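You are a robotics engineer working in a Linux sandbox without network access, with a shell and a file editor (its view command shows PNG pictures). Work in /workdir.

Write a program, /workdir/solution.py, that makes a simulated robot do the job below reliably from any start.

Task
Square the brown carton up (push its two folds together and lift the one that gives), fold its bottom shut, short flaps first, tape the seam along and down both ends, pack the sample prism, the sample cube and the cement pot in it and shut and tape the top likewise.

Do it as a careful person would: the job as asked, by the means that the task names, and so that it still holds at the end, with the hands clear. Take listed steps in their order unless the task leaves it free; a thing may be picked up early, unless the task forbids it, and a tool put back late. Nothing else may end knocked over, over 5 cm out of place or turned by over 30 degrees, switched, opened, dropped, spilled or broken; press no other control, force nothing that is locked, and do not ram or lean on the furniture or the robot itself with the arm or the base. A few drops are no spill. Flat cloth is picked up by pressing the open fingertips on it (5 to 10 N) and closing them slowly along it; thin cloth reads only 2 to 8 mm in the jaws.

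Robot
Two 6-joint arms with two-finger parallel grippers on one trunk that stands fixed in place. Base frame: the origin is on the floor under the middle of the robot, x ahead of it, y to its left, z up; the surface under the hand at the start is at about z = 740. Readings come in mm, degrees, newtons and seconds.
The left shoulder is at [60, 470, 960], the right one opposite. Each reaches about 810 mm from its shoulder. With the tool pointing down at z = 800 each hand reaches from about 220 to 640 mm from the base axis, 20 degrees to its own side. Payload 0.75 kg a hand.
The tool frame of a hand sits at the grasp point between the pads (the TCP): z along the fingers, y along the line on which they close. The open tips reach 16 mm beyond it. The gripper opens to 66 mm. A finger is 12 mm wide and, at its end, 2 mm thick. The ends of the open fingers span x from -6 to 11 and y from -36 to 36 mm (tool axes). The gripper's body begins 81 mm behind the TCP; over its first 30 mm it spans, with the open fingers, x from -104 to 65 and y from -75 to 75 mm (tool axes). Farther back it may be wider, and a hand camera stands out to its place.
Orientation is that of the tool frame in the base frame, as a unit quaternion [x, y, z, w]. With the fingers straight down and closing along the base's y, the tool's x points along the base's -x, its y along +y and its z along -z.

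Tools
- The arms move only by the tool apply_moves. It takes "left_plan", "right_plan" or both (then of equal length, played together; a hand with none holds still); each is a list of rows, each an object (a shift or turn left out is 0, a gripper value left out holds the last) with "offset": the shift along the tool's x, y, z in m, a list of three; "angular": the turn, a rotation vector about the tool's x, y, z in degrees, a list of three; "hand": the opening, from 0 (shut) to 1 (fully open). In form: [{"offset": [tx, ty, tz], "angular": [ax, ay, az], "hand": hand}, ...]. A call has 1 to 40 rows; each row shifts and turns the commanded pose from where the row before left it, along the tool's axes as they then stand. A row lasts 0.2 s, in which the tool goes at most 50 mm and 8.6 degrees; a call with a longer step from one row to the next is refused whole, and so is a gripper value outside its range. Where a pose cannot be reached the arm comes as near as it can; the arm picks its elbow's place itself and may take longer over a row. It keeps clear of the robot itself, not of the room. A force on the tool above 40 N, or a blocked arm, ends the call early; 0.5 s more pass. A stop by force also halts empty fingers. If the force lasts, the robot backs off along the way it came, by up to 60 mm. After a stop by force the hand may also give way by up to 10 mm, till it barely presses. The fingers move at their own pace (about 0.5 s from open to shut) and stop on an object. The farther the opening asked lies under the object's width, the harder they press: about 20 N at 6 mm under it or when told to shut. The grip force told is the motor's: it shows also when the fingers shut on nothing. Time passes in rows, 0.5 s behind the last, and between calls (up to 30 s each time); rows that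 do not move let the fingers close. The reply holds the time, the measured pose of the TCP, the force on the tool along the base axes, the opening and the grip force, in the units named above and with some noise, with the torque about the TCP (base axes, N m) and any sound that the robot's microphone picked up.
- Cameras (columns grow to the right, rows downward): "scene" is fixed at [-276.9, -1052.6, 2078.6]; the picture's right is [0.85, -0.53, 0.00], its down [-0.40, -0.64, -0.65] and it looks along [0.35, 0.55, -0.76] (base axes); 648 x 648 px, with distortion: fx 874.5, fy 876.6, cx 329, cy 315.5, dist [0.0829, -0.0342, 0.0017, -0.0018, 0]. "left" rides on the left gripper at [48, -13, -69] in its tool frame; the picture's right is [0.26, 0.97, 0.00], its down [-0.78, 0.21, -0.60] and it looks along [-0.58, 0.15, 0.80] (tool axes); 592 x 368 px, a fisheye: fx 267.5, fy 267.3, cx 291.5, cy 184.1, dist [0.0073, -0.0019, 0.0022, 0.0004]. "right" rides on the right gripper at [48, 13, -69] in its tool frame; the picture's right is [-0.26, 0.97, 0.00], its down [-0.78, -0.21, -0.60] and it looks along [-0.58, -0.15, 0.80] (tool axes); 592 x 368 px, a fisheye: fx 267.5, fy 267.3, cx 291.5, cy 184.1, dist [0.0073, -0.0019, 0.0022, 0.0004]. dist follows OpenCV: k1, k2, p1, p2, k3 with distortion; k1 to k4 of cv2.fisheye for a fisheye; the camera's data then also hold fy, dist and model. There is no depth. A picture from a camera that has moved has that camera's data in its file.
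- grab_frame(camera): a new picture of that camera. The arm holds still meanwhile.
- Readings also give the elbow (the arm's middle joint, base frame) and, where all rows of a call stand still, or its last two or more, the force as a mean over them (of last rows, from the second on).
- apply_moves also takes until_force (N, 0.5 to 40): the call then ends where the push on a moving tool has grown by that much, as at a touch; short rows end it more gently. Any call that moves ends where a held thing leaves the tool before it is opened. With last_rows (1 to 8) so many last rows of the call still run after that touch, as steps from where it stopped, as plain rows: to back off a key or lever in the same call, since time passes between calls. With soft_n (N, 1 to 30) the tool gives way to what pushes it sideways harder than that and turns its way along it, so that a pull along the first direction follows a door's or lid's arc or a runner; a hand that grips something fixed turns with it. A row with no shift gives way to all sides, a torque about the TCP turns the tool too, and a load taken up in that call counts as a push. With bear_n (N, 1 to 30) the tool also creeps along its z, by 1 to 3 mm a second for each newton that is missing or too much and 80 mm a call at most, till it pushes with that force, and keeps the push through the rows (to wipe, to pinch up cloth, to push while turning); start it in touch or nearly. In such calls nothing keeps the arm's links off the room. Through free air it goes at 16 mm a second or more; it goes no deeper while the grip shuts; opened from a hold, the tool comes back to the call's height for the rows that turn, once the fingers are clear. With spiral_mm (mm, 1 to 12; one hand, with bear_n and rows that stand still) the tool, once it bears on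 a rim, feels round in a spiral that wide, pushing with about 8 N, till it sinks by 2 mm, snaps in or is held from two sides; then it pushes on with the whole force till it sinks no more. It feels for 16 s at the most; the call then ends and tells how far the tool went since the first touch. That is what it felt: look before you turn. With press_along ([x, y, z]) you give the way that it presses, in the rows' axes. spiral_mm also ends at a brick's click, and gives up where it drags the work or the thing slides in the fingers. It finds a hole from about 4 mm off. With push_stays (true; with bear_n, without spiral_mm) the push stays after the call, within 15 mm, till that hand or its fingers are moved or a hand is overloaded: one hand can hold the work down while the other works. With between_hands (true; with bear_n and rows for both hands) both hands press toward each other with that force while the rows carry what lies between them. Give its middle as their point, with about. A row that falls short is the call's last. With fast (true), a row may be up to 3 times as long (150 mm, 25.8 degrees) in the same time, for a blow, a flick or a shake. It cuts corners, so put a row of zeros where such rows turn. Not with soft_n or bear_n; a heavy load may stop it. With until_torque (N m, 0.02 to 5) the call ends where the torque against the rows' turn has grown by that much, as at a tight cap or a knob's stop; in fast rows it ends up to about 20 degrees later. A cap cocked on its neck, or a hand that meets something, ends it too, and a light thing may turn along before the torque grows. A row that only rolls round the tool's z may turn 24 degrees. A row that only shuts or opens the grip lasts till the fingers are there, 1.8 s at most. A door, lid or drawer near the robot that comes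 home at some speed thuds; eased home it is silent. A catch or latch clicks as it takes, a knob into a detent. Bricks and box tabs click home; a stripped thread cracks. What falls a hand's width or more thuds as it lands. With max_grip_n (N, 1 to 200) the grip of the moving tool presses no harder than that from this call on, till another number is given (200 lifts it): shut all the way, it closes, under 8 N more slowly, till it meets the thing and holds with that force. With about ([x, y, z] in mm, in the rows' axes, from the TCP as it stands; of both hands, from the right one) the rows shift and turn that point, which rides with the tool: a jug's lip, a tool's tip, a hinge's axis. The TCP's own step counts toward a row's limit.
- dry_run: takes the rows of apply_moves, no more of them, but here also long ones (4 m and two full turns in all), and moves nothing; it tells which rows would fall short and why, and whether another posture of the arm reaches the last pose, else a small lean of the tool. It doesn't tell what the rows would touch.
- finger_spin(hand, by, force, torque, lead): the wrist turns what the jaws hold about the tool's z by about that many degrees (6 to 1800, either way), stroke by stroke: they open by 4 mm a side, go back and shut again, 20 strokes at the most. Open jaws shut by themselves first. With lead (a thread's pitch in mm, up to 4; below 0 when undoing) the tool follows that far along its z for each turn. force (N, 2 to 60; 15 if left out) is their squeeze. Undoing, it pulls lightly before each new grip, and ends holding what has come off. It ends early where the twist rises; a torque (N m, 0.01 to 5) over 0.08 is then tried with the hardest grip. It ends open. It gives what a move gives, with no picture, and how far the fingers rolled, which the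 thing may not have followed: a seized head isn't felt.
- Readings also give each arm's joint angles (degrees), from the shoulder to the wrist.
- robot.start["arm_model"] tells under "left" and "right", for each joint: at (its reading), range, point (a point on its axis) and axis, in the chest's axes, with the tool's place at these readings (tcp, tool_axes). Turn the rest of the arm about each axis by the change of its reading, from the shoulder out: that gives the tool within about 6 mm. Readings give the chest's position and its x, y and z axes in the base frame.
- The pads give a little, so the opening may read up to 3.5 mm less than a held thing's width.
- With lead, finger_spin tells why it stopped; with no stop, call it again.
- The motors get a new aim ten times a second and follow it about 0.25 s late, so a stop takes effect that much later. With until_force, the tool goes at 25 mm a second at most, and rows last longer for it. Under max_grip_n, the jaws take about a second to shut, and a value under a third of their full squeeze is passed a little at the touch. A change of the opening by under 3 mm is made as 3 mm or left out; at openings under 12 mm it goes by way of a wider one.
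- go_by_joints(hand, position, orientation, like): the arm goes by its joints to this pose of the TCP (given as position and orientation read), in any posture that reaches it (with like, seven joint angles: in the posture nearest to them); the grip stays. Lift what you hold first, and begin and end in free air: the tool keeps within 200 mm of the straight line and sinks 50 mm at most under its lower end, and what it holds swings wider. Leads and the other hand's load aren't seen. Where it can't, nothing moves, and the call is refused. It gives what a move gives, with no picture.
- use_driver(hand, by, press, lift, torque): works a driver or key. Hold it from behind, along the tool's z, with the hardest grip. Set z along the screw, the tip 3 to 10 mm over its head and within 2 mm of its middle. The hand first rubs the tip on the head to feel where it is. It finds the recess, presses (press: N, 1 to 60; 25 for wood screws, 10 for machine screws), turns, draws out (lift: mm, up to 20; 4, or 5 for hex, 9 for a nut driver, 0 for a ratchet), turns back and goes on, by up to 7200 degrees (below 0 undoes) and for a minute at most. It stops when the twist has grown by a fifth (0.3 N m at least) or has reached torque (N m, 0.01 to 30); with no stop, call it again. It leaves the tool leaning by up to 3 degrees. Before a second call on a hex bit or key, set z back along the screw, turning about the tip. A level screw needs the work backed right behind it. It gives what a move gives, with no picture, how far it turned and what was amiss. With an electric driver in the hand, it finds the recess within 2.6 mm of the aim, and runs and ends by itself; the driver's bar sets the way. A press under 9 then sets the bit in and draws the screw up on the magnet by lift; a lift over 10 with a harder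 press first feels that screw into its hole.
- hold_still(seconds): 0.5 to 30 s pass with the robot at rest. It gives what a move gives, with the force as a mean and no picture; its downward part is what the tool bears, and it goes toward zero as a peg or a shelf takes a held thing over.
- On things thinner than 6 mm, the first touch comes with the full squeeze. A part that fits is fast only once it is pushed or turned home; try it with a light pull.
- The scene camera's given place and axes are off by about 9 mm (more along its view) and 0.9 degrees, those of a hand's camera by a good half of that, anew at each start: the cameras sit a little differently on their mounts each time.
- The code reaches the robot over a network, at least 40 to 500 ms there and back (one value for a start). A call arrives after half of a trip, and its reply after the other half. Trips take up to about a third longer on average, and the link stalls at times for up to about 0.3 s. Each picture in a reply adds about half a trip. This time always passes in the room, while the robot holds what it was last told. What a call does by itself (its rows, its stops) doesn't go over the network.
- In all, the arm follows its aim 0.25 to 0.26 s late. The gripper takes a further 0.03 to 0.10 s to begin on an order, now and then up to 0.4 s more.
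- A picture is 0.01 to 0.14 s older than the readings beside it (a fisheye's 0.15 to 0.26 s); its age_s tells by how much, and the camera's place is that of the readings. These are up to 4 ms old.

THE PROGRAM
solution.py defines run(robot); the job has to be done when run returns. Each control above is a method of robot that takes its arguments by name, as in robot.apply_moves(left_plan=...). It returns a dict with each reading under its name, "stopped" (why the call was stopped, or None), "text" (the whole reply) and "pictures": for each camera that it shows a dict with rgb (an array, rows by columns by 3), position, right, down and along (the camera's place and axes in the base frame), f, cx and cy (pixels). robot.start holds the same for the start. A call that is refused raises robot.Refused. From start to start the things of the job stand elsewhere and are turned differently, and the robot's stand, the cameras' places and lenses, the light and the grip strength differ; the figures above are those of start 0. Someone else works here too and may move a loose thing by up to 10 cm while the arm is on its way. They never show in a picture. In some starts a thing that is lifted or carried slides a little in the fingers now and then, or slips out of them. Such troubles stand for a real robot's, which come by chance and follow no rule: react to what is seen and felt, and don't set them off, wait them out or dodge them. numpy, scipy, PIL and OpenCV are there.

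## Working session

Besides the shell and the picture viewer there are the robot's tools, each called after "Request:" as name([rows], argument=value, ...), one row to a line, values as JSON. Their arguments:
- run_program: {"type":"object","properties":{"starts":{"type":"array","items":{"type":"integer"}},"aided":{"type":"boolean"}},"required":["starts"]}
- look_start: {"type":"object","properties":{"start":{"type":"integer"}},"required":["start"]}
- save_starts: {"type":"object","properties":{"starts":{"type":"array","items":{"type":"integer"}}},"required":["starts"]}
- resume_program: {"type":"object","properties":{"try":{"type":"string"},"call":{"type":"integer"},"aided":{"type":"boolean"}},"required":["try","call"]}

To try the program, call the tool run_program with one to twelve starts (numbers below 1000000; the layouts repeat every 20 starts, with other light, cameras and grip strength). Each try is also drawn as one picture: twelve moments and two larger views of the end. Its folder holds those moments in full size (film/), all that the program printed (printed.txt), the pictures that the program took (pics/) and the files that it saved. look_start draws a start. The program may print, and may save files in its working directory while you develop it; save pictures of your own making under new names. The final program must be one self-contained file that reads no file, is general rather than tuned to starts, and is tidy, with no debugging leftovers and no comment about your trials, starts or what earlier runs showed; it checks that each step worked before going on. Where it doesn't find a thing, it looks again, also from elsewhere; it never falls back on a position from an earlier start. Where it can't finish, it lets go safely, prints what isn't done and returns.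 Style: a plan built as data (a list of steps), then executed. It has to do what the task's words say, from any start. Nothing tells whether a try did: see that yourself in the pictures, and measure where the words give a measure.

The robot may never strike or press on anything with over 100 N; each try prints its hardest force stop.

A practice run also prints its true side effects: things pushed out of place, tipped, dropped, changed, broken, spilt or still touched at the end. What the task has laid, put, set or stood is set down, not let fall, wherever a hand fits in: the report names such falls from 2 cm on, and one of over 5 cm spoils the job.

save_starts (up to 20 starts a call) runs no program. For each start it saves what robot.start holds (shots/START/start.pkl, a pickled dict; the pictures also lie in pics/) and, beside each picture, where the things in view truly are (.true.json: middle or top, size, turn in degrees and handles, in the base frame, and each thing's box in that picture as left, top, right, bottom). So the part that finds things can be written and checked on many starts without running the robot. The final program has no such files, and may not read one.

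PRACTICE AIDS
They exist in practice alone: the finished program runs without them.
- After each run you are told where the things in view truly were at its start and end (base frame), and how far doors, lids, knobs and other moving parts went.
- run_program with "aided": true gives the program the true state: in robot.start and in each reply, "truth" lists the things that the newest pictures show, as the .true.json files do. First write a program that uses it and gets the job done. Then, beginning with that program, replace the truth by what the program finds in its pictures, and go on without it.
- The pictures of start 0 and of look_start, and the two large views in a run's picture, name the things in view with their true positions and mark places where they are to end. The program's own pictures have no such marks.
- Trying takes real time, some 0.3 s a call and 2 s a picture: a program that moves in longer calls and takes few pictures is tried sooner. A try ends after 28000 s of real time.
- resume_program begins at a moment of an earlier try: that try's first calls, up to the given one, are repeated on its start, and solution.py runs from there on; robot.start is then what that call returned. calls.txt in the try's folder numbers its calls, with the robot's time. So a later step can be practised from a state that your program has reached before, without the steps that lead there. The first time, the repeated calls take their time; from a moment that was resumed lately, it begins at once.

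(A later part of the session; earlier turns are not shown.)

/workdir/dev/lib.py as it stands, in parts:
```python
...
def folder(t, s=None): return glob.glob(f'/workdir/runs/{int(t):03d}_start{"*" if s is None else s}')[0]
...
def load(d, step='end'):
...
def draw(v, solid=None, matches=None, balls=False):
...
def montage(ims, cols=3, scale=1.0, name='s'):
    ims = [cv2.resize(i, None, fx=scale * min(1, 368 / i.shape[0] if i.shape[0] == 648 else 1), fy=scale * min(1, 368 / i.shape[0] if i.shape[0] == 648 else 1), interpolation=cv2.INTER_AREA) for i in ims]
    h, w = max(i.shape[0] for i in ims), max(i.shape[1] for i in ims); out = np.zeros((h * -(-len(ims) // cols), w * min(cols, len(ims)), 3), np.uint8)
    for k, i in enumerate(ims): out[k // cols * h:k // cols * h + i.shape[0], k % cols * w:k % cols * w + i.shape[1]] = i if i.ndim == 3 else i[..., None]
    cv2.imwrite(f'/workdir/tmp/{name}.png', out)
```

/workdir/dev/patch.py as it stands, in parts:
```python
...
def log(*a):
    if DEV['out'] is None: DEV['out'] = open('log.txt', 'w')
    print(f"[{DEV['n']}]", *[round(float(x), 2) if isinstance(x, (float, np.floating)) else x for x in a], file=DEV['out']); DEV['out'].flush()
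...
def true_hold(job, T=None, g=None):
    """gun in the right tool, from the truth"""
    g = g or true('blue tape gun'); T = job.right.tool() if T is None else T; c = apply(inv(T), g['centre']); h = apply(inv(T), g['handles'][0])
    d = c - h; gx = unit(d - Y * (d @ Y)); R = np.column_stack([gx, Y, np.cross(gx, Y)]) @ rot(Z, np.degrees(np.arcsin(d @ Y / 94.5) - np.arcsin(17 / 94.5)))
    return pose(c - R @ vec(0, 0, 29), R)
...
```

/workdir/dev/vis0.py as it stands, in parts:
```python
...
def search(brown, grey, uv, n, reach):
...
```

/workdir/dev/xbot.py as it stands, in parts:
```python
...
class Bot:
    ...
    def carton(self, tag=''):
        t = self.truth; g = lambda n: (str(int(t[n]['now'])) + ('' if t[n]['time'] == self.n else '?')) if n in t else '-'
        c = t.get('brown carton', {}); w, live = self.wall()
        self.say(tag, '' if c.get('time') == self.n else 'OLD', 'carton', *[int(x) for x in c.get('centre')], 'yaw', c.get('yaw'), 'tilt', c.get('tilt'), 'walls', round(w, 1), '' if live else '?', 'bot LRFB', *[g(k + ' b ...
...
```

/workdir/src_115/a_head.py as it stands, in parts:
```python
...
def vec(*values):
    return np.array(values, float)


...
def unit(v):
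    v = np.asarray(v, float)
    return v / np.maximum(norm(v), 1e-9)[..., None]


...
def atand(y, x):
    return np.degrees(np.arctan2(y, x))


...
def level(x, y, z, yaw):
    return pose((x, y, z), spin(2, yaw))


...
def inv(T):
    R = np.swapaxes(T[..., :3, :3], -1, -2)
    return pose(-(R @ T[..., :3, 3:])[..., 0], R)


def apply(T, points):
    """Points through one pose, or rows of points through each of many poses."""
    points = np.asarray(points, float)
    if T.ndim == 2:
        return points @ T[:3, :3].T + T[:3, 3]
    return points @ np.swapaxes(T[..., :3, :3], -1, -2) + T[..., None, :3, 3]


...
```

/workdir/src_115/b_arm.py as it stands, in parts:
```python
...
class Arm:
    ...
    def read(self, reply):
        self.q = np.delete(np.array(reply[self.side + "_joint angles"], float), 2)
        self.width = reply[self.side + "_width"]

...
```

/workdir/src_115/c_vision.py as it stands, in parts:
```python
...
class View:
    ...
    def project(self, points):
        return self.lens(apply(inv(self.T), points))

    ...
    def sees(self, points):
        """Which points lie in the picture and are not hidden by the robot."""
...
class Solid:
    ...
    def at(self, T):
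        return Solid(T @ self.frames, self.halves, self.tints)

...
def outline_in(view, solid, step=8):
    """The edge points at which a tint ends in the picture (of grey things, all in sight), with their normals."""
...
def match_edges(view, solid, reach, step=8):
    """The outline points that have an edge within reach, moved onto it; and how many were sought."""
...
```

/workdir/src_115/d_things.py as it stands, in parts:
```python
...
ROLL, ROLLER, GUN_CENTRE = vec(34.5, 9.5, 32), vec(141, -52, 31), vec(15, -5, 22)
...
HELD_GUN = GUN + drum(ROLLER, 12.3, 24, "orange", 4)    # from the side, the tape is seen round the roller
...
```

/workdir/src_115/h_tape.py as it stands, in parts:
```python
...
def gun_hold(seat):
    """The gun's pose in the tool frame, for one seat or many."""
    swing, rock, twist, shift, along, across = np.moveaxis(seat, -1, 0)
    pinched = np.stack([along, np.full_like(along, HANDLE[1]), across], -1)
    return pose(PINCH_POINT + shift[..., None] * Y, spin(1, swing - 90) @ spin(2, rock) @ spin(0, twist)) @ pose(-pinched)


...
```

```bash
cd /workdir && cat > dev/wall.py <<'E'
import sys,glob,re
import numpy as np
num=lambda s:[float(x) for x in re.findall(r'-?\d+\.?\d*',s)]
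for t in sys.argv[1:]:
  for d in sorted(glob.glob(f'runs/{int(t):03d}_start*')):
    L=open(d+'/log.txt').read().split('\n'); out=None; hold=None; seq=[]
    for l in L:
        if 'hold pivot' in l and '| true' in l:
            a,b=l.split('| true'); hold=(num(a.split('grip')[1])[:3],num(b.split('grip')[1])[:3],num(a.split('inplane')[1])[0],num(b.split('inplane')[1])[0])
        if '===== tape' in l: first=hold; out=f'{d[5:8]}:{d[14:]} {l.split()[3][0]}'; seq=[]
        m=re.search(r'roll \((-135.5), (\d+), (-\d+), ([\d.]+).* at \[(.*?)\] pitch (-\d+) true \[(.*?)\] (\[.*?\])',l)
        if m and out:
            e,tr=num(m[5]),num(m[7])
            if not seq: out+=f' grip0 {first[0][0]:.0f}/{first[1][0]:.0f} grip {hold[0][0]:.0f}/{hold[1][0]:.0f} rk {hold[2]:.1f}/{hold[3]:.1f} p {m[6]} a {e[0]:.0f}/{tr[0]:.0f} n {e[1]:.0f}/{tr[1]:.0f} h {e[2]:.0f}/{tr[2]:.0f} |'
            if int(m[2])<=50: seq.append(f"{tr[2]:.0f}"+('@'+m[4] if m[2]=='15' else '')+'R'*m[8].count('rip'))
            if m[2]=='50': print(out,' '.join(seq)); out=None
        if 'TROUBLE' in l and out and seq: print(out,' '.join(seq),'TROUBLE'); out=None
E
python3 dev/wall.py 111 112 116
```

```text
111:21 b grip0 -77/-77 grip -79/-77 rk 4.4/4.3 p -78 a -134/-131 n -1/10 h 10/11 | 11@3R 25R 37R 50R
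111:21 t grip0 -77/-78 grip -78/-78 rk 5.5/5.2 p -78 a -136/-133 n -3/7 h 16/16 | 16@3R 27R 40RR 49
111:34 b grip0 -81/-79 grip -81/-80 rk 6.1/5.4 p -75 a -134/-132 n 4/8 h 12/12 | 12@3 13@4R 26R 39RR 48
111:34 t grip0 -80/-80 grip -81/-81 rk 6.6/6.3 p -76 a -135/-134 n 1/5 h 12/11 | 11@3R 24R 39RR 48
111:35 b grip0 -86/-79 grip -82/-81 rk 5.8/6.2 p -74 a -134/-135 n 3/-0 h 11/13 | 13@3 19@4R 24 35 38R 46
111:35 t grip0 -84/-77 grip -81/-80 rk 5.6/6.5 p -76 a -132/-135 n -3/-6 h 13/14 | 14@3 15@4R 27R 37RR 48
111:37 b grip0 -80/-78 grip -81/-80 rk 6.1/6.7 p -76 a -132/-134 n 0/-2 h 7/8 | 8@3 12@4R 27R 35R 43R
111:37 t grip0 -80/-78 grip -87/-86 rk 6.6/6.7 p -76 a -138/-138 n 4/2 h 11/12 | 12@3 8@4R 26R 37RR 48
111:40 b grip0 -77/-78 grip -75/-77 rk 4.8/5.6 p -79 a -133/-138 n -2/7 h 7/6 | 6@3R 21R 40RR 48
111:40 t grip0 -79/-78 grip -75/-78 rk 5.9/6.2 p -78 a -134/-138 n -7/10 h 13/10 | 10@3R 22R 33R 44
111:43 b grip0 -80/-79 grip -80/-79 rk 5.5/5.8 p -77 a -135/-138 n -1/-4 h 12/14 | 14@3R 32R 44RR 51
111:43 t grip0 -82/-82 grip -83/-82 rk 5.6/5.4 p -78 a -136/-137 n -2/-3 h 16/17 | 17@3R 27R 40RR 48
111:44 b grip0 -83/-79 grip -82/-82 rk 6.2/6.3 p -75 a -133/-136 n 2/5 h 11/12 | 12@3 13@4R 25R 39R 46R
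111:44 t grip0 -84/-80 grip -82/-83 rk 6.3/6.5 p -77 a -134/-137 n -1/1 h 7/7 | 7@3R 28R 39RR 46
111:45 b grip0 -83/-82 grip -84/-80 rk 7.2/6.0 p -75 a -138/-134 n -2/5 h 13/16 | 16@3 16@4R 27R 40RR 52
111:45 t grip0 -80/-80 grip -81/-77 rk 5.7/6.0 p -78 a -135/-136 n -3/2 h 13/17 | 17@3 18@4R 30R 38RR 50
111:46 b grip0 -85/-84 grip -84/-83 rk 5.9/6.5 p -78 a -134/-137 n -0/-0 h 5/7 | 7@3R 25R 40RR 48
111:46 t grip0 -83/-82 grip -82/-80 rk 5.8/6.6 p -79 a -136/-140 n -3/-2 h 16/19 | 19@3 8@4R 28R 40RR 49
111:48 b grip0 -80/-79 grip -79/-80 rk 5.6/4.8 p -77 a -135/-137 n -2/3 h 15/15 | 15@3 15@4 16@5R 24R 37R 48R
111:48 t grip0 -81/-81 grip -82/-83 rk 6.2/5.7 p -77 a -136/-139 n -1/4 h 13/13 | 13@3 21@4R 25 37 39R 48
111:49 b grip0 -78/-77 grip -79/-78 rk 5.3/5.0 p -76 a -134/-130 n -1/2 h 9/9 | 9@3 9@4 10@5R 25R 36R 45R
111:49 t grip0 -78/-76 grip -80/-78 rk 6.2/6.5 p -78 a -136/-135 n -0/3 h 9/11 | 11@3 14@4R 25R 36R 48R
111:59 b grip0 -79/-79 grip -82/-79 rk 5.1/5.1 p -77 a -133/-133 n -3/-0 h 8/11 | 11@3R 26R 40RR 58
111:59 t grip0 -79/-80 grip -84/-81 rk 5.4/5.2 p -78 a -134/-133 n -5/-3 h 12/16 | 16@3R 30 42R 51
112:41 b grip0 -81/-78 grip -79/-79 rk 5.3/5.4 p -77 a -136/-133 n 0/16 h 15/14 | 14@3R 26R 37R 53R
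112:41 t grip0 -80/-79 grip -80/-79 rk 5.8/5.7 p -78 a -136/-132 n -1/12 h 12/12 | 12@3R 24R 37R 49R
112:42 b grip0 -80/-79 grip -76/-79 rk 4.0/6.2 p -78 a -129/-133 n -0/5 h 12/9 | 9@3R 19R 35R 48R
112:42 t grip0 -80/-80 grip -79/-80 rk 4.1/5.4 p -78 a -130/-132 n -6/3 h 16/15 | 15@3 11@4R 27R 37RR 46
112:47 b grip0 -80/-79 grip -82/-81 rk 5.7/5.0 p -77 a -136/-134 n -4/-4 h 12/13 | 13@3R 23R 38RR 48
112:47 t grip0 -78/-77 grip -79/-79 rk 5.3/5.2 p -78 a -136/-136 n -4/-5 h 13/14 | 14@3 13@4R 24R 37R 48R
112:50 b grip0 -83/-80 grip -83/-80 rk 5.5/5.6 p -78 a -135/-130 n -1/2 h 8/10 | 10@3R 26R 39RR 51
112:50 t grip0 -81/-79 grip -82/-80 rk 6.0/6.2 p -80 a -135/-131 n -4/-0 h 8/9 | 9@3R 28R 39RR 49
112:51 b grip0 -84/-83 grip -90/-89 rk 5.1/4.7 p -76 a -134/-136 n -1/2 h 15/16 | 16@3R 27R 39RR 48
112:51 t grip0 -83/-81 grip -81/-82 rk 5.9/6.0 p -77 a -135/-139 n -3/-2 h 10/10 | 10@3R 28R 37RR 46
112:52 b grip0 -81/-81 grip -80/-79 rk 4.9/5.3 p -76 a -134/-138 n -2/-1 h 9/10 | 10@3R 23R 36R 46R
112:52 t grip0 -83/-82 grip -81/-80 rk 5.7/5.8 p -77 a -136/-138 n -5/-6 h 10/12 | 12@3R 29R 48RR 48
112:53 b grip0 -81/-79 grip -81/-79 rk 6.0/6.0 p -76 a -136/-136 n -1/4 h 12/14 | 14@3 22@4R 27 40R 49
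112:53 t grip0 -82/-79 grip -86/-82 rk 6.2/6.0 p -76 a -136/-135 n -1/4 h 15/18 | 18@3 18@4R 31 41R 49
112:54 b grip0 -82/-80 grip -82/-82 rk 5.0/5.3 p -75 a -131/-131 n 0/0 h 14/14 | 14@3R 26R 38RR 49
112:54 t grip0 -81/-80 grip -83/-81 rk 5.7/6.4 p -77 a -133/-133 n -0/-4 h 13/14 | 14@3R 28R 37RR 48
112:55 b grip0 -77/-77 grip -90/-87 rk 5.7/5.7 p -75 a -133/-132 n -2/-3 h 13/15 | 15@3 13@4 12@5R 27R 40RR 48
112:55 t grip0 -79/-79 grip -82/-79 rk 6.1/6.4 p -77 a -135/-135 n -3/-2 h 13/16 | 16@3R 29R 40RR 50
112:56 b grip0 -84/-83 grip -86/-83 rk 5.9/5.8 p -75 a -137/-140 n -2/-1 h 8/12 | 12@3R 31R 41RR 51
112:56 t grip0 -83/-83 grip -85/-82 rk 5.8/5.1 p -79 a -138/-140 n -3/-5 h 15/19 | 19@3 18@4R 30 40R 50
112:57 b grip0 -80/-77 grip -78/-79 rk 5.3/6.0 p -77 a -132/-133 n 7/1 h 11/10 | 10@3 11@4R 27R 35R 47R
112:57 t grip0 -81/-77 grip -81/-81 rk 5.3/5.4 p -77 a -133/-133 n -1/-2 h 15/15 | 15@3 14@4 16@5R 26R 37RR 46
112:58 b grip0 -84/-85 grip -85/-84 rk 5.8/5.7 p -77 a -135/-135 n 3/7 h 12/13 | 13@3R 26R 39RR 48
112:58 t grip0 -82/-82 grip -83/-81 rk 6.2/5.9 p -76 a -137/-136 n -3/2 h 16/19 | 19@3 8@4R 29R 43RR 50
116:62 b grip0 -80/-82 grip -62/-82 rk 5.2/4.0 p -77 a -132/-130 n 1/13 h 12/-7 | -7@3 -2@4 -1@5 -2@6 0@7R 5 16 19 TROUBLE
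116:62 b grip0 -80/-82 grip -62/-83 rk 3.7/2.2 p -78 a -126/-124 n 3/15 h 13/-7 | -7@3 -2@4 -1@5 -2@6 -1@7 0@8R 4 18 TROUBLE
116:63 b grip0 -78/-80 grip -73/-81 rk 4.7/6.4 p -80 a -128/-136 n 2/9 h 9/2 | 2@3 5@4R 20 33 33 33 33 36 TROUBLE
116:63 b grip0 -74/-76 grip -70/-76 rk 4.7/6.2 p -80 a -131/-138 n -1/5 h 14/9 | 9@3 -1@4 9@5 2@6 1@7 9@8 TROUBLE
116:65 b grip0 -85/-85 grip -87/-85 rk 5.2/4.6 p -77 a -136/-133 n -3/4 h 16/18 | 18@3 7@4R 28R 41RR 48
116:71 b grip0 -78/-80 grip -82/-80 rk 4.2/4.9 p -77 a -132/-138 n -1/-3 h 11/13 | 13@3R 24R 38R 47
```

```bash
cd /workdir && cat > tmp/v.py <<'E'
exec(open('/workdir/dev/lib.py').read())
ims=[]
for s,n,seat in ((62,470,vec(22.1,1.4,0,0,-57.5,32.7)),(63,515,vec(19.8,-1.1,0,0,-72,36))):
    job,views=load(folder(116,s),'tape bottom')
    vs=[v for v in views if n-2<v.n<=n]
    for v in vs:
        T=v.tools['right']; H=true_hold(job,T,v.truth['blue tape gun'])
        im=draw(v,HELD_GUN.at(T@gun_hold(seat)),balls=True)
        for p in outline_in(v,HELD_GUN.at(T@H),5).uv: cv2.circle(im,tuple(np.round(p).astype(int)),1,(0,0,255),-1)
        if v.camera=='scene':
            c=v.project((T@H)[:3,3][None])[0].astype(int); im=cv2.resize(im[max(c[1]-110,0):c[1]+110,max(c[0]-150,0):c[0]+150],None,fx=1.65,fy=1.65)
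        ims.append(im)
montage(ims,2)
E
python3 tmp/v.py
```

```text
(no output)
```

View /workdir/tmp/s.png

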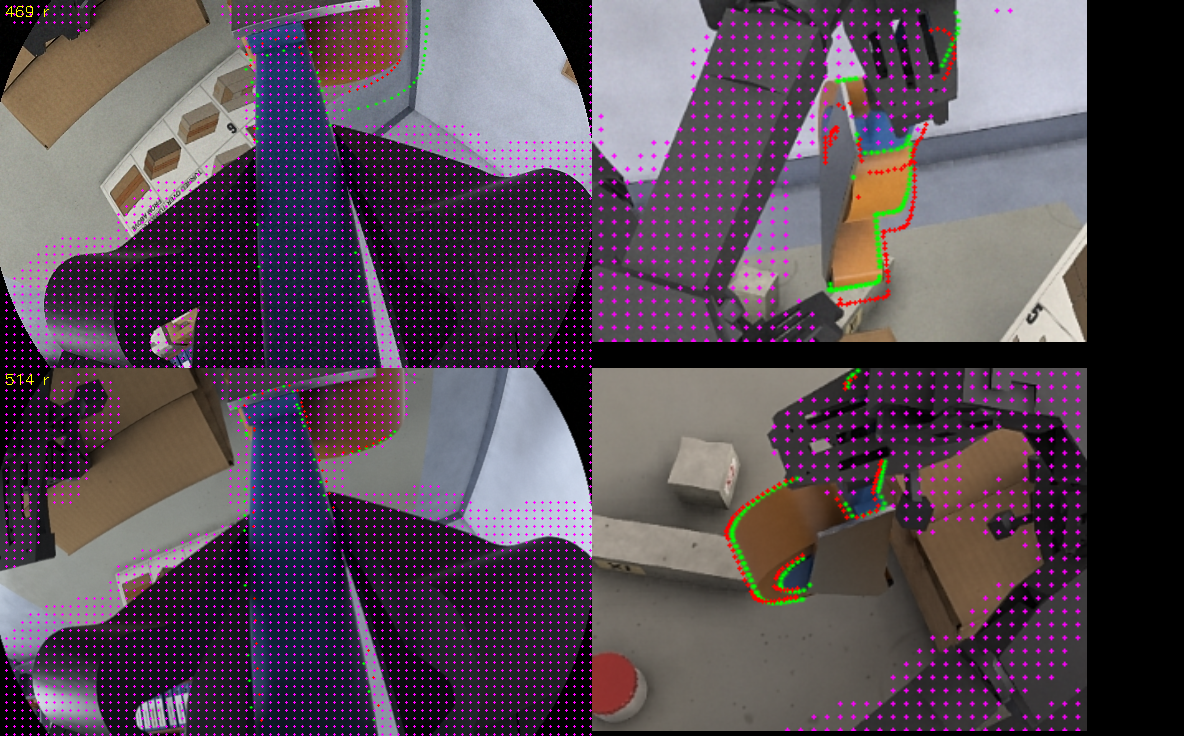

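```bash
cd /workdir && for d in runs/116_start6[23] runs/112_start4[12] runs/111_start4[03]; do echo $d; grep -A1 "agreement" $d/log.txt | cut -c1-420; done; sed -n '228,311p' src/d_things.py; grep -n "def look" -A26 src/b_arm.py | head -60
```

```text
runs/116_start62
[138] agreement 0.99 1.0 24 errors [-0.05  0.98 -0.27 -0.13  2.37 -3.21  0.62  3.45 -3.56 -0.66 -0.62  0.    3.61  0.42 -0.51  0.09  0.21  0.2 ] [-1.22 -0.13  0.35  4.44  0.21  2.21 -1.66 -2.85  3.57  0.31  0.02 -0.08 -2.65 -4.74  8.3   0.02 -0.02  0.14] [  6.95  -2.86 -17.7    0.51  -0.96  -0.12 -15.37  20.4   -1.28]
[138]   carton lying [276.63 -99.5 ] -106.28 shear 2.2 [0 0 0 0] None front wall [277. -99. 742.] | true cent [282.0, -102.0, 742.0] yaw -107.0 tilt 0 2.0 0? None 0? 0?
runs/116_start63
[134] agreement 0.81 0.99 24 errors [ 0.49  0.69 -0.5  -0.29 -1.71 -1.43  0.1   3.18 -2.02 -0.84  0.16 -0.03  1.56  2.97 10.39 -0.51 -0.14  0.09] [-0.79  0.    0.4   1.29  0.17 -3.32  1.16 -0.43  3.3  -0.02 -0.15 -0.05 -3.93 -2.67  8.7  -0.12 -0.21 -0.21] [ 14.27  -1.13  -0.94   0.1    0.17   0.43 -19.06 -15.32   3.32]
[134]   carton lying [286.94 -78.32] -86.68 shear 2.2 [0 0 0 0] None front wall [287. -78. 742.] | true cent [285.0, -77.0, 742.0] yaw -86.0 tilt 0 2.0 0? 0? 0? 0?
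runs/112_start41
[115] agreement 0.97 1.0 24 errors [ 0.64 -0.81  0.56 -3.24  1.6  -1.47  0.33 -1.8  -0.91  0.32  0.33 -0.04 -4.05  0.21 -1.97  0.26 -0.12  0.09] [-0.16  0.61 -0.15  1.54  1.6   0.16  0.67  0.57 -0.58  0.18 -0.63 -0.01 -4.62  4.68 -3.7   0.18 -0.16  0.01] [ -5.42  -5.3    2.6    0.08  -0.72   0.02 -13.57  14.43  -1.9 ]
[115]   carton lying [ 397.84 -165.83] -64.9 shear 2.2 [0 0 0 0] None front wall [ 398. -166.  742.] | true cent [403.0, -170.0, 742.0] yaw -65.0 tilt 0 2.0 0? 0 0 0?
runs/112_start42
[139] agreement 0.96 1.0 24 errors [-0.23  1.09 -0.34 -0.13  2.36 -3.51  0.15  2.93 -1.53 -0.64 -0.38  0.01 -0.85 -2.87 -8.6  -0.18 -0.24  0.22] [-1.03  0.02  0.49  4.44  0.04  2.89  0.15 -3.04  4.57  0.24  0.   -0.06 -1.69  2.16 -1.47  0.23  0.03  0.18] [ -0.25   3.34   5.54   0.53   0.5   -0.84 -20.98  -3.82  -0.94]
[139]   carton lying [277.02 -99.72] -105.94 shear 2.2 [0 0 0 0] None front wall [ 277. -100.  742.] | true cent [282.0, -102.0, 742.0] yaw -107.0 tilt 0 2.0 0? None 0? 0?
runs/111_start40
[131] agreement 0.88 0.99 24 errors [ 0.02  0.99 -0.64  0.01  2.3   0.63  0.54  0.29 -3.07 -0.47 -0.54 -0.01  4.67 -0.03 -6.73 -0.12 -0.04 -0.04] [ 0.58  0.19  0.24 -1.88  0.53  3.78  0.01 -0.46  1.86 -0.18 -0.12  0.04  1.76  0.1  -2.54 -0.34 -0.51  0.24] [  0.58  -0.03  -8.85   0.21   0.07  -0.02 -17.3   -5.41   2.93]
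[131]   carton lying [ 295.16 -122.06] -108.07 shear 2.2 [0 0 0 0] None front wall [ 295. -122.  742.] | true cent [299.0, -120.0, 742.0] yaw -108.0 tilt 0 2.0 0? None 0? 0?
runs/111_start43
[130] agreement 0.62 0.98 24 errors [ 0.35  0.21 -0.3  -0.32 -1.71 -1.34 -0.53  0.82 -1.6  -0.6   0.45 -0.02  5.32  1.51 -4.39 -0.33 -0.08  0.08] [-0.88  0.17  0.41  1.28  0.11 -3.38  1.03 -0.44  3.49 -0.08 -0.15 -0.06 -5.9   2.48  0.08  0.02  0.25 -0.21] [ -0.35  -0.14  -9.58   0.58   0.12   0.4  -24.7    8.05   3.26]
[130]   carton lying [287.3  -78.95] -86.74 shear 2.2 [0 0 0 0] None front wall [287. -79. 742.] | true cent [285.0, -77.0, 742.0] yaw -86.0 tilt 0 2.0 0? 0? 0? 0?
    warmth, light = (plane.median(views, name, TABLE) for name in ("brown", "grey"))
    across = np.median(warmth[plane.xs > 300], 0)
    fall = across[:-4] - across[4:]
    left = plane.ys[2:-2][np.argmax(fall * (plane.ys[2:-2] > 150))] if fall.max() > 0.012 else plane.ys[-1]
    strip = (plane.ys > 0) & (plane.ys < left - 20)
    change = np.median((np.abs(warmth[3:] - warmth[:-3]) * 3 + np.abs(light[3:] - light[:-3]))[:, strip], 1)
    edges = plane.xs[1:-2][(change > 0.06) & (plane.xs[1:-2] < 330)]
    log('   table', fall.max(), change.max())  #dev
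    return (edges.max() if len(edges) else plane.xs[0]), left


class Calibration:
    """Finds the errors of arms and cameras, and the flat carton's pose, from sights of its outline."""

    def __init__(self, rig, sheet):
        self.rig, self.guess, self.sheet, self.sights = rig, sheet, sheet, []
        self.x = np.zeros(45)
        self.sigma = np.r_[ERROR_SPREAD, ERROR_SPREAD, 9, 9, 14, 1, 1, 1, 40, 40, 6]

    def add(self, view):
        """Takes a picture in, if the carton's outline is found in it."""
        solid = Carton(self.sheet).solid
        eye = pose(view.T[:3, 3], view.T[:3, :3])
        reach = 9 if view.fisheye else 2.5
        turns = grid(span(reach, reach / 10), span(reach, reach / 10), span(6, 3))
        moves = eye @ pose(NONE, from_rotvec(turns)) @ inv(eye)
        solid = solid.at(moves[sweep([view], solid, moves)])
        found = fit([view], lambda x: solid.at(eye @ small(x) @ inv(eye)), (15, 15, 15, 4, 4, 4), (14, 10, 6, 4, 3))
        if found.share < 0.7 or found.count < 40:
            return False
        m = found.matches[0]
        self.sights.append((view, apply(inv(self.sheet), Carton(self.sheet).solid.points(m.box, m.local)), m))
        for scale in (20, 4, 1):
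            self.x = robust_fit(self.misses, self.x, self.sigma, scale, 2)
        self.install(self.x)
        return True

    def install(self, x):
        for arm, errors in zip(self.rig.arms.values(), (x[:18], x[18:36])):
            if not np.array_equal(errors, arm.errors):
                arm.set_errors(errors)
        self.rig.scene_shift, self.sheet = small(x[36:42]), nudged(self.guess, x[42:])

    def update(self, view):
        """Gives a picture its camera's pose by the errors as now known."""
        arm = self.rig.arms.get(view.camera)
        view.T = arm.tool(view.q) @ arm.mount if arm else view.given @ self.rig.scene_shift
        return view

    def misses(self, x):
        self.install(x)
        return np.concatenate([((self.update(view).project(apply(self.sheet, points)) - m.uv) * m.normal).sum(1)
                               for view, points, m in self.sights])

    def agreement(self):
        """For each picture, the share of its edge points that are in accord with the rest."""
        close = np.abs(self.misses(self.x)) < 2
        ends = np.cumsum([len(points) for _, points, _ in self.sights])
        return np.array([part.mean() for part in np.split(close, ends[:-1])])

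    def weed(self):
        """Leaves out the pictures that disagree with the rest; gives for each picture whether it was kept."""
        kept = self.agreement() > 0.75
        self.sights = list(itertools.compress(self.sights, kept))
        self.x = robust_fit(self.misses, self.x, self.sigma, 1, 4) if kept.any() else self.x
        self.install(self.x)
        return kept

    def postures(self, side):
        """Joint angles from which a hand sees the carton, each as unlike the earlier ones as can be."""
        middle = apply(self.sheet, (HALF_WIDE + 50 * SIGN[side], 0, 0))
        places = middle + grid(span(210, 70), span(280, 70), (200, 270, 340))
        places = places[(norm(places - middle) < 400) & (norm(places - middle) > 240)]
        q, _ = self.rig.viewpoints(side, middle, places, room=45)
        q = q[(np.abs(q[:, 3]) < 115) & (np.abs(q[:, 5]) < 150)]
        weights = vec(2, 2, 1.5, 1, 1, 0.6)
        novelty = norm((q - HOME) * weights)
        chosen = q[np.argmin(novelty)]
        while True:
            yield chosen
            novelty = np.minimum(novelty, norm((q - chosen) * weights))
            chosen = q[np.argmax(novelty)]


409:    def look(self, camera, cargo=True):
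410-        """A new picture, with the camera's true pose and the parts of the robot that may hide things."""
411-        if camera in SIDES:
412-            self.call("hold_still", seconds=0.5)
413-        view = View(self.call("grab_frame", camera=camera)["pictures"][camera])
414-        hiding = [arm.bulk(cargo) for arm in self.arms.values()]
415-        if camera in SIDES:
416-            arm = self.arms[camera]
417-            view.q, view.T = arm.q, arm.tool() @ arm.mount
418-            hiding[SIDES.index(camera)] = hiding[SIDES.index(camera)][:2 * len(FINGER_BALLS) + len(arm.cargo) * cargo]
419-        else:
420-            view.given, view.T = view.T, view.T @ self.scene_shift
421-        view.camera, view.hiding = camera, np.vstack(hiding)
422-        if camera not in self.gains:
423-            self.gains[camera] = view.table_gains()
424-        view.gains = self.gains[camera]
425-        keep_view(self, view)  #dev
426-        return view
427-
428-    def viewpoints(self, side, target, places, room=30):
429-        """Joint angles, and for each its place's number, that put the hand's camera at places, facing a target."""
430-        arm = self.arms[side]
431-        along = unit(target - places)
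432-        right = unit(np.cross(along, Z + 0.01 * X))
433-        R = np.stack([right, np.cross(along, right), along], -1)[:, None] @ spin(2, np.arange(0, 360, 20)) @ spin(0, -14)
434-        tools = pose(places[:, None], R).reshape(-1, 4, 4) @ inv(arm.mount)
435-        q = np.vstack([arm.joints(tools, up) for up in (False, True)])
--
455:    def look_at(self, side, target, wish):
456-        self.face(side, target, wish)
457-        return self.look(side)
458-
459-
```

```bash
cd /workdir && cat > tmp/v.py <<'E'
exec(open('/workdir/dev/lib.py').read())
ims=[]
job,views=load(folder(116,62),'tape bottom')
for n in (461,465,470,486):
    v=[v for v in views if v.n==n][0]
    T=v.tools['right']; g=v.truth['blue tape gun']; H=true_hold(job,T,g); print(n,g, v.T[:3,3])
    im=draw(v,job.carton.solid)
    for p in outline_in(v,HELD_GUN.at(T@H),5).uv: cv2.circle(im,tuple(np.round(p).astype(int)),1,(0,0,255),-1)
    for k in ('sample cube','cement pot','sample prism'):
        p=v.project(vec(*v.truth[k]['centre'])[None])[0]; cv2.circle(im,tuple(np.round(p).astype(int)),2,(255,0,0),-1)
    ims.append(im)
cv2.imwrite('tmp/s.png',np.vstack([np.hstack([i[0:500,100:648] for i in ims[:2]]),np.hstack([i[0:500,100:648] for i in ims[2:]])]))
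E
python3 tmp/v.py
```

```text
461 {'name': 'blue tape gun', 'centre': [442.0, -482.0, 963.0], 'size': [307.0, 125.0, 58.0], 'yaw': 36.0, 'tilt': 75, 'foot_top_z': [807.0, 1119.0], 'handles': [[433.0, -510.0, 1054.0]], 'time': 461} [ 155.8  -663.71 1527.02]
465 {'name': 'blue tape gun', 'centre': [383.0, -389.0, 1129.0], 'size': [307.0, 125.0, 58.0], 'yaw': 88.0, 'tilt': 90, 'foot_top_z': [964.0, 1295.0], 'handles': [[381.0, -444.0, 1207.0]], 'time': 465} [ 155.8  -663.71 1527.02]
470 {'name': 'blue tape gun', 'centre': [392.0, -6.0, 1131.0], 'size': [307.0, 125.0, 58.0], 'yaw': 90.0, 'tilt': 91, 'foot_top_z': [966.0, 1295.0], 'handles': [[392.0, -67.0, 1203.0]], 'time': 470} [ 155.8  -663.71 1527.02]
486 {'name': 'blue tape gun', 'centre': [337.0, 42.0, 1019.0], 'size': [307.0, 125.0, 58.0], 'yaw': 79.0, 'tilt': 88, 'foot_top_z': [856.0, 1181.0], 'handles': [[334.0, 9.0, 1108.0]], 'time': 486} [ 155.8  -663.71 1527.02]
```

View /workdir/tmp/s.png

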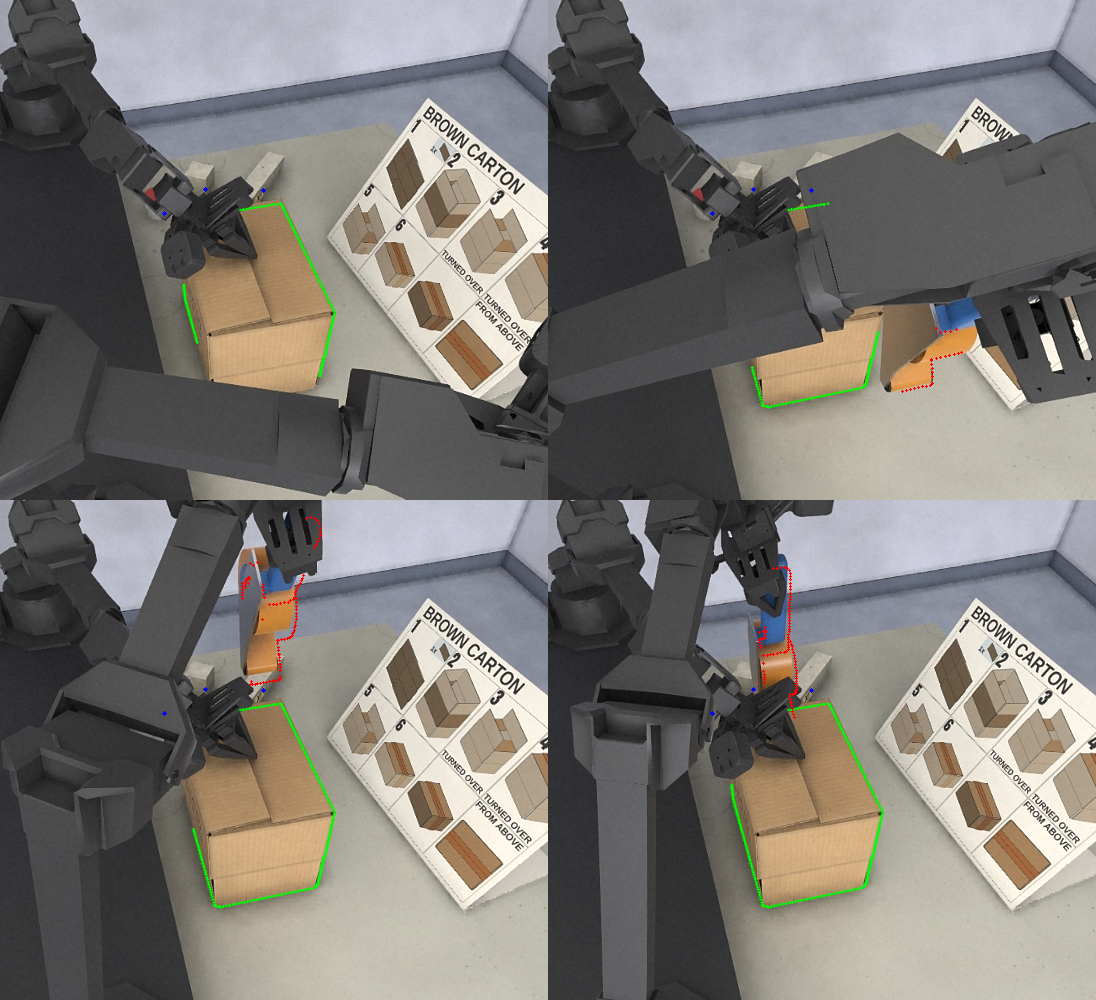

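```bash
cd /workdir && cat > tmp/v.py <<'E'
exec(open('/workdir/dev/lib.py').read())
ims=[]
for s in (62,63):
    job,views=load(folder(116,s),'survey')
    vs=[v for v in views if v.camera=='scene' and v.step=='calibrate']
    for v in (vs[0],vs[-1]):
        v.T=v.given@job.scene_shift
        m,n=match_edges(v,job.carton.solid,3)
        im=draw(v,None,m,balls=True)
        for k in ('sample cube','cement pot','sample prism','blue tape gun'):
            if k in v.truth:
                p=v.project(vec(*v.truth[k]['centre'])[None])[0]; cv2.circle(im,tuple(np.round(p).astype(int)),2,(255,0,0),-1)
        ims.append(im)
cv2.imwrite('tmp/s.png',np.vstack([np.hstack([i[100:648,60:560] for i in ims[:2]]),np.hstack([i[100:648,60:560] for i in ims[2:]])]))
E
python3 tmp/v.py
```

```text
(no output)
```

View /workdir/tmp/s.png

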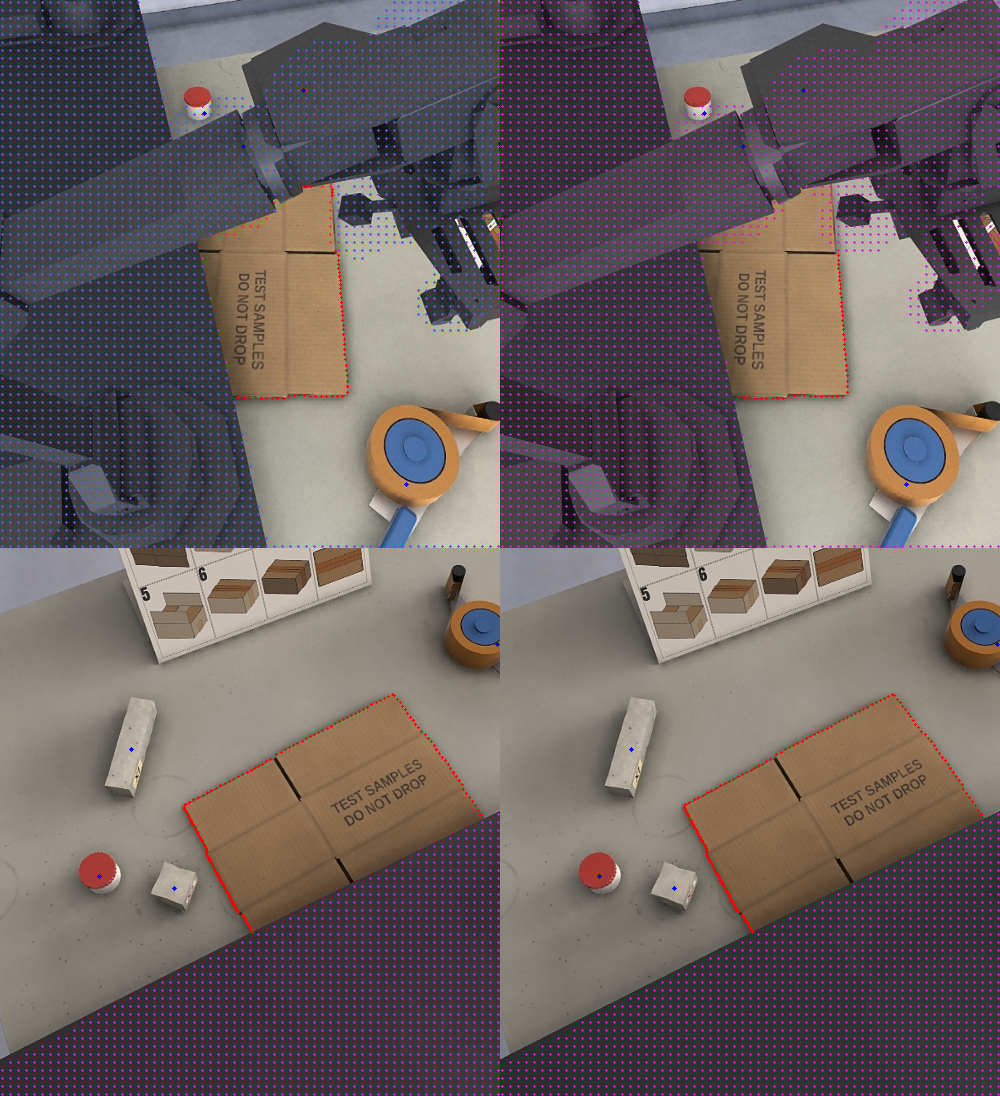

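```bash
cd /workdir && cat > tmp/v.py <<'E'
exec(open('/workdir/dev/lib.py').read())
job,views=load(folder(116,63),'tape bottom')
vs=[v for v in views if v.camera=='scene' and v.n>500]
print([v.n for v in vs])
ims=[]
for n in (519,527,534,538,554,565,630,655,675):
    v=min(vs,key=lambda v:abs(v.n-n))
    c=v.project(apply(job.carton.frame,(-125,0,60))[None])[0].astype(int)
    im=cv2.resize(v.rgb[c[1]-80:c[1]+80,c[0]-100:c[0]+100,::-1],None,fx=2,fy=2,interpolation=cv2.INTER_CUBIC); im=np.clip(im*1.5,0,255).astype(np.uint8); cv2.putText(im,str(v.n),(4,16),0,.5,(0,255,255),1); ims.append(im)
montage(ims,3)
E
python3 tmp/v.py
```

```text
[503, 507, 511, 515, 519, 523, 527, 528, 534, 538, 542, 546, 550, 554, 565, 585, 602, 626, 630, 635, 639, 643, 647, 651, 655, 659, 663, 667, 671, 675]
```

View /workdir/tmp/s.png

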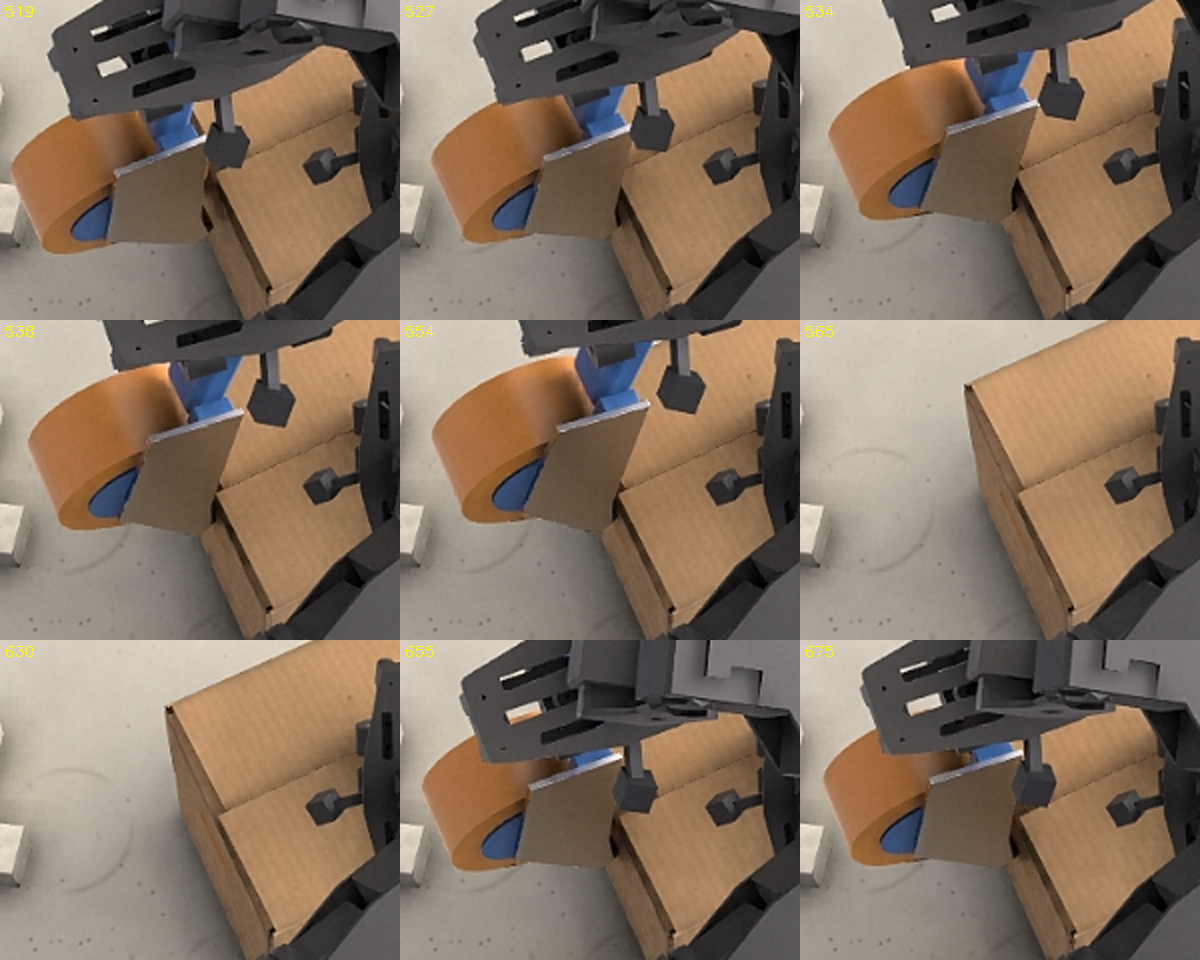

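```bash
cd /workdir && cat > tmp/v.py <<'E'
exec(open('/workdir/dev/lib.py').read())
job,views=load(folder(116,63),'tape bottom')
ims=[]
for v in views:
    if v.n<560: continue
    F=job.carton.frame
    if unit(v.T[:3,3]-apply(F,(-123,0,30)))@-job.carton.along<0.1: continue
    u,h=np.meshgrid(np.arange(-95,95,.5),np.arange(75,-60,-.5))
    P=apply(F,np.stack([np.full_like(u,-123.5),u,h],-1).reshape(-1,3))
    if v.sees(P[::97]).mean()<.7: continue
    uv=v.project(P).reshape(*u.shape,2).astype(np.float32)
    im=cv2.remap(v.rgb[:,:,::-1],uv[...,0],uv[...,1],cv2.INTER_CUBIC); im=np.clip(im*2.0,0,255).astype(np.uint8)
    for hh in (57,40,20,0): cv2.putText(im,f'-{hh}',(0,int((75-hh)*2)+4),0,.4,(0,255,255),1)
    cv2.putText(im,f'{v.n}{v.camera}',(200,16),0,.5,(0,255,255),1); ims.append(im)
print(len(ims)); montage(ims[:6],3)
E
python3 tmp/v.py; grep -n "" runs/116_start63/calls.txt | sed -n '522,540p' | cut -c1-260
```

```text
14
522:522 893.9 s grab_frame
523:523 894.3 s grab_frame
524:524 896.8 s apply_moves
525:525 898.1 s hold_still
526:526 898.4 s grab_frame
527:527 898.9 s grab_frame
528:528 900.0 s grab_frame
529:529 901.5 s hold_still
530:530 901.9 s grab_frame
531:531 904.7 s apply_moves
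532:532 906.1 s hold_still
533:533 906.4 s grab_frame
534:534 906.9 s grab_frame
535:535 909.4 s apply_moves
536:536 910.7 s hold_still
537:537 911.0 s grab_frame
538:538 911.7 s grab_frame
539:539 913.9 s apply_moves
540:540 915.3 s hold_still
```

View /workdir/tmp/s.png

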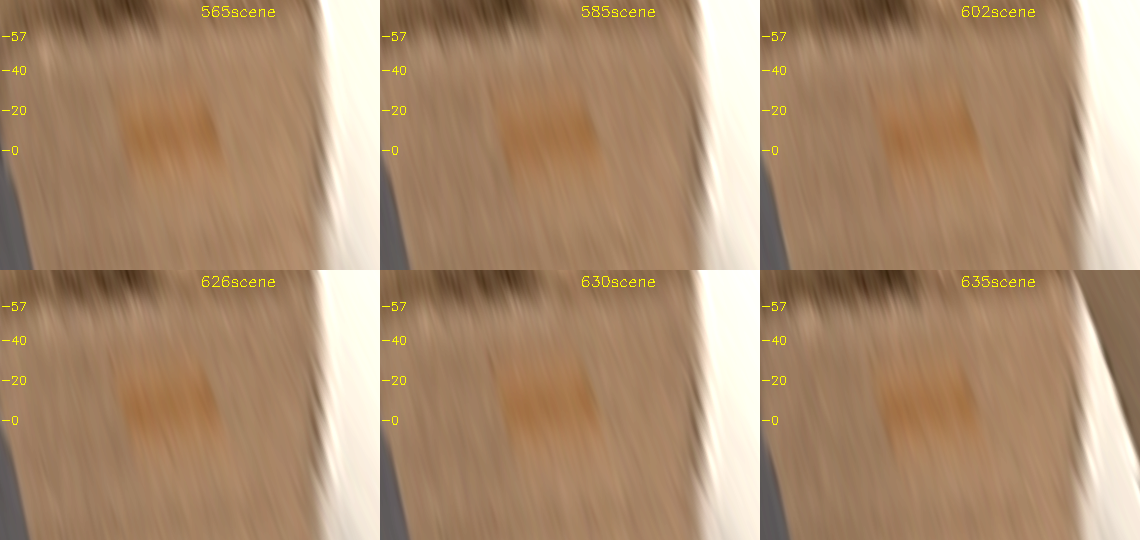

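```bash
cd /workdir && sed -n 112,127p src/d_things.py; cat > tmp/v.py <<'E'
exec(open('/workdir/dev/lib.py').read())
import re
def go(t,s):
    d=folder(t,s); D=pickle.load(open(d+'/dev.pkl','rb')); L=open(d+'/log.txt').read()
    out=[]
    for m in re.finditer(r'\[(\d+)\]   roll \(-135.5, (40|15), -\d+, ([\d.]+).*?\] (\[.*?\]) cent',L):
        n=int(m[1]); v=[v for v in D['views'] if v['n']==n][0]
        if not v['step'].startswith('tape bottom'): continue
        T=v['tools']['right']; g=v['truth']['blue tape gun']; G=T@true_hold(None,T,g)
        c=v['truth']['inside top']; C=level(*c['centre'][:2],881.5,(c['yaw']+180)%180-180); R=inv(C)@G
        w=v['truth'].get('left wall',{}).get('now'); fl=[v['truth'].get(k+' bottom flap',{}).get('now') for k in ('front','back','left')]
        p=apply(R,ROLLER)
        out.append(f"{t}:{s} {m[2]} @{m[3]} {'R' if 'rip' in m[4] else '-'} pitch {atand(R[2,0],-R[0,0]):.1f} axis yaw {np.degrees(np.arcsin(R[0,2])):.1f} roll {np.degrees(np.arcsin(R[2,2])):.1f} z {R[1,2]:.0f} at {np.round(p)} wall {w} flaps {fl} w {g['tilt']}")
    return out
for t,s in ((116,63),(111,43),(111,35),(111,48),(112,53),(112,54),(112,41),(111,40),(116,71),(112,56)):
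    o=go(t,s); print('\n'.join(o if s==63 else o[-2:]))
E
python3 tmp/v.py
```

```text
# The tape gun's frame is on the table under its middle as it lies, x from the handle to the roller.
ROLL, ROLLER, GUN_CENTRE = vec(34.5, 9.5, 32), vec(141, -52, 31), vec(15, -5, 22)
HANDLE = vec(-89.5, -17, 30)
GUN = (drum(ROLL, 52, 24, "orange") + drum(ROLL, 35.5, 24.5, "blue") + drum(ROLLER, 12, 25, "", 3)
       + block((106, -12.5, 32), (51, 0.3, 24), "orange", -61) + block((12, -6.5, 2.5), (52, 29.5, 1.5), "")
       + block((86, -20, 2.5), (50, 20, 1.5), "", -41) + block((48, -33, 2.5), (88, 9, 1.5), "", -8.5)
       + block(HANDLE, (63.5, 10.5, 11), "blue") + block(HANDLE, (63.5, 9, 14.5), "blue")
       + block(HANDLE, (63.5, 5.5, 16), "blue") + block((-33, -17, 12), (7, 10, 8), "blue"))
HELD_GUN = GUN + drum(ROLLER, 12.3, 24, "orange", 4)    # from the side, the tape is seen round the roller
# How it can rest on the table: face up, face down, on either edge, and on its head.
GUN_RESTS = [pose(height * Z, spin(1, -slope) @ spin(0, roll)) for height, slope, roll in
             ((0, 0, 0), (56, 3.7, 180), (46, 7, 90), (48.5, 21, -90), (85, -49, -90))]
GUN_BALLS = np.array([(*ROLL, 58), (*ROLLER, 28), (100, -25, 30, 34), (-60, -17, 30, 20), (-100, -17, 30, 20),
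                      (-138, -17, 30, 20)])

Traceback (most recent call last):
  File "/workdir/tmp/v.py", line 16, in <module>
    o=go(t,s); print('\n'.join(o if s==63 else o[-2:]))
  File "/workdir/tmp/v.py", line 10, in go
    c=v['truth']['inside top']; C=level(*c['centre'][:2],881.5,(c['yaw']+180)%180-180); R=inv(C)@G
      ~~~~~~~~~~^^^^^^^^^^^^^^
KeyError: 'inside top'
```

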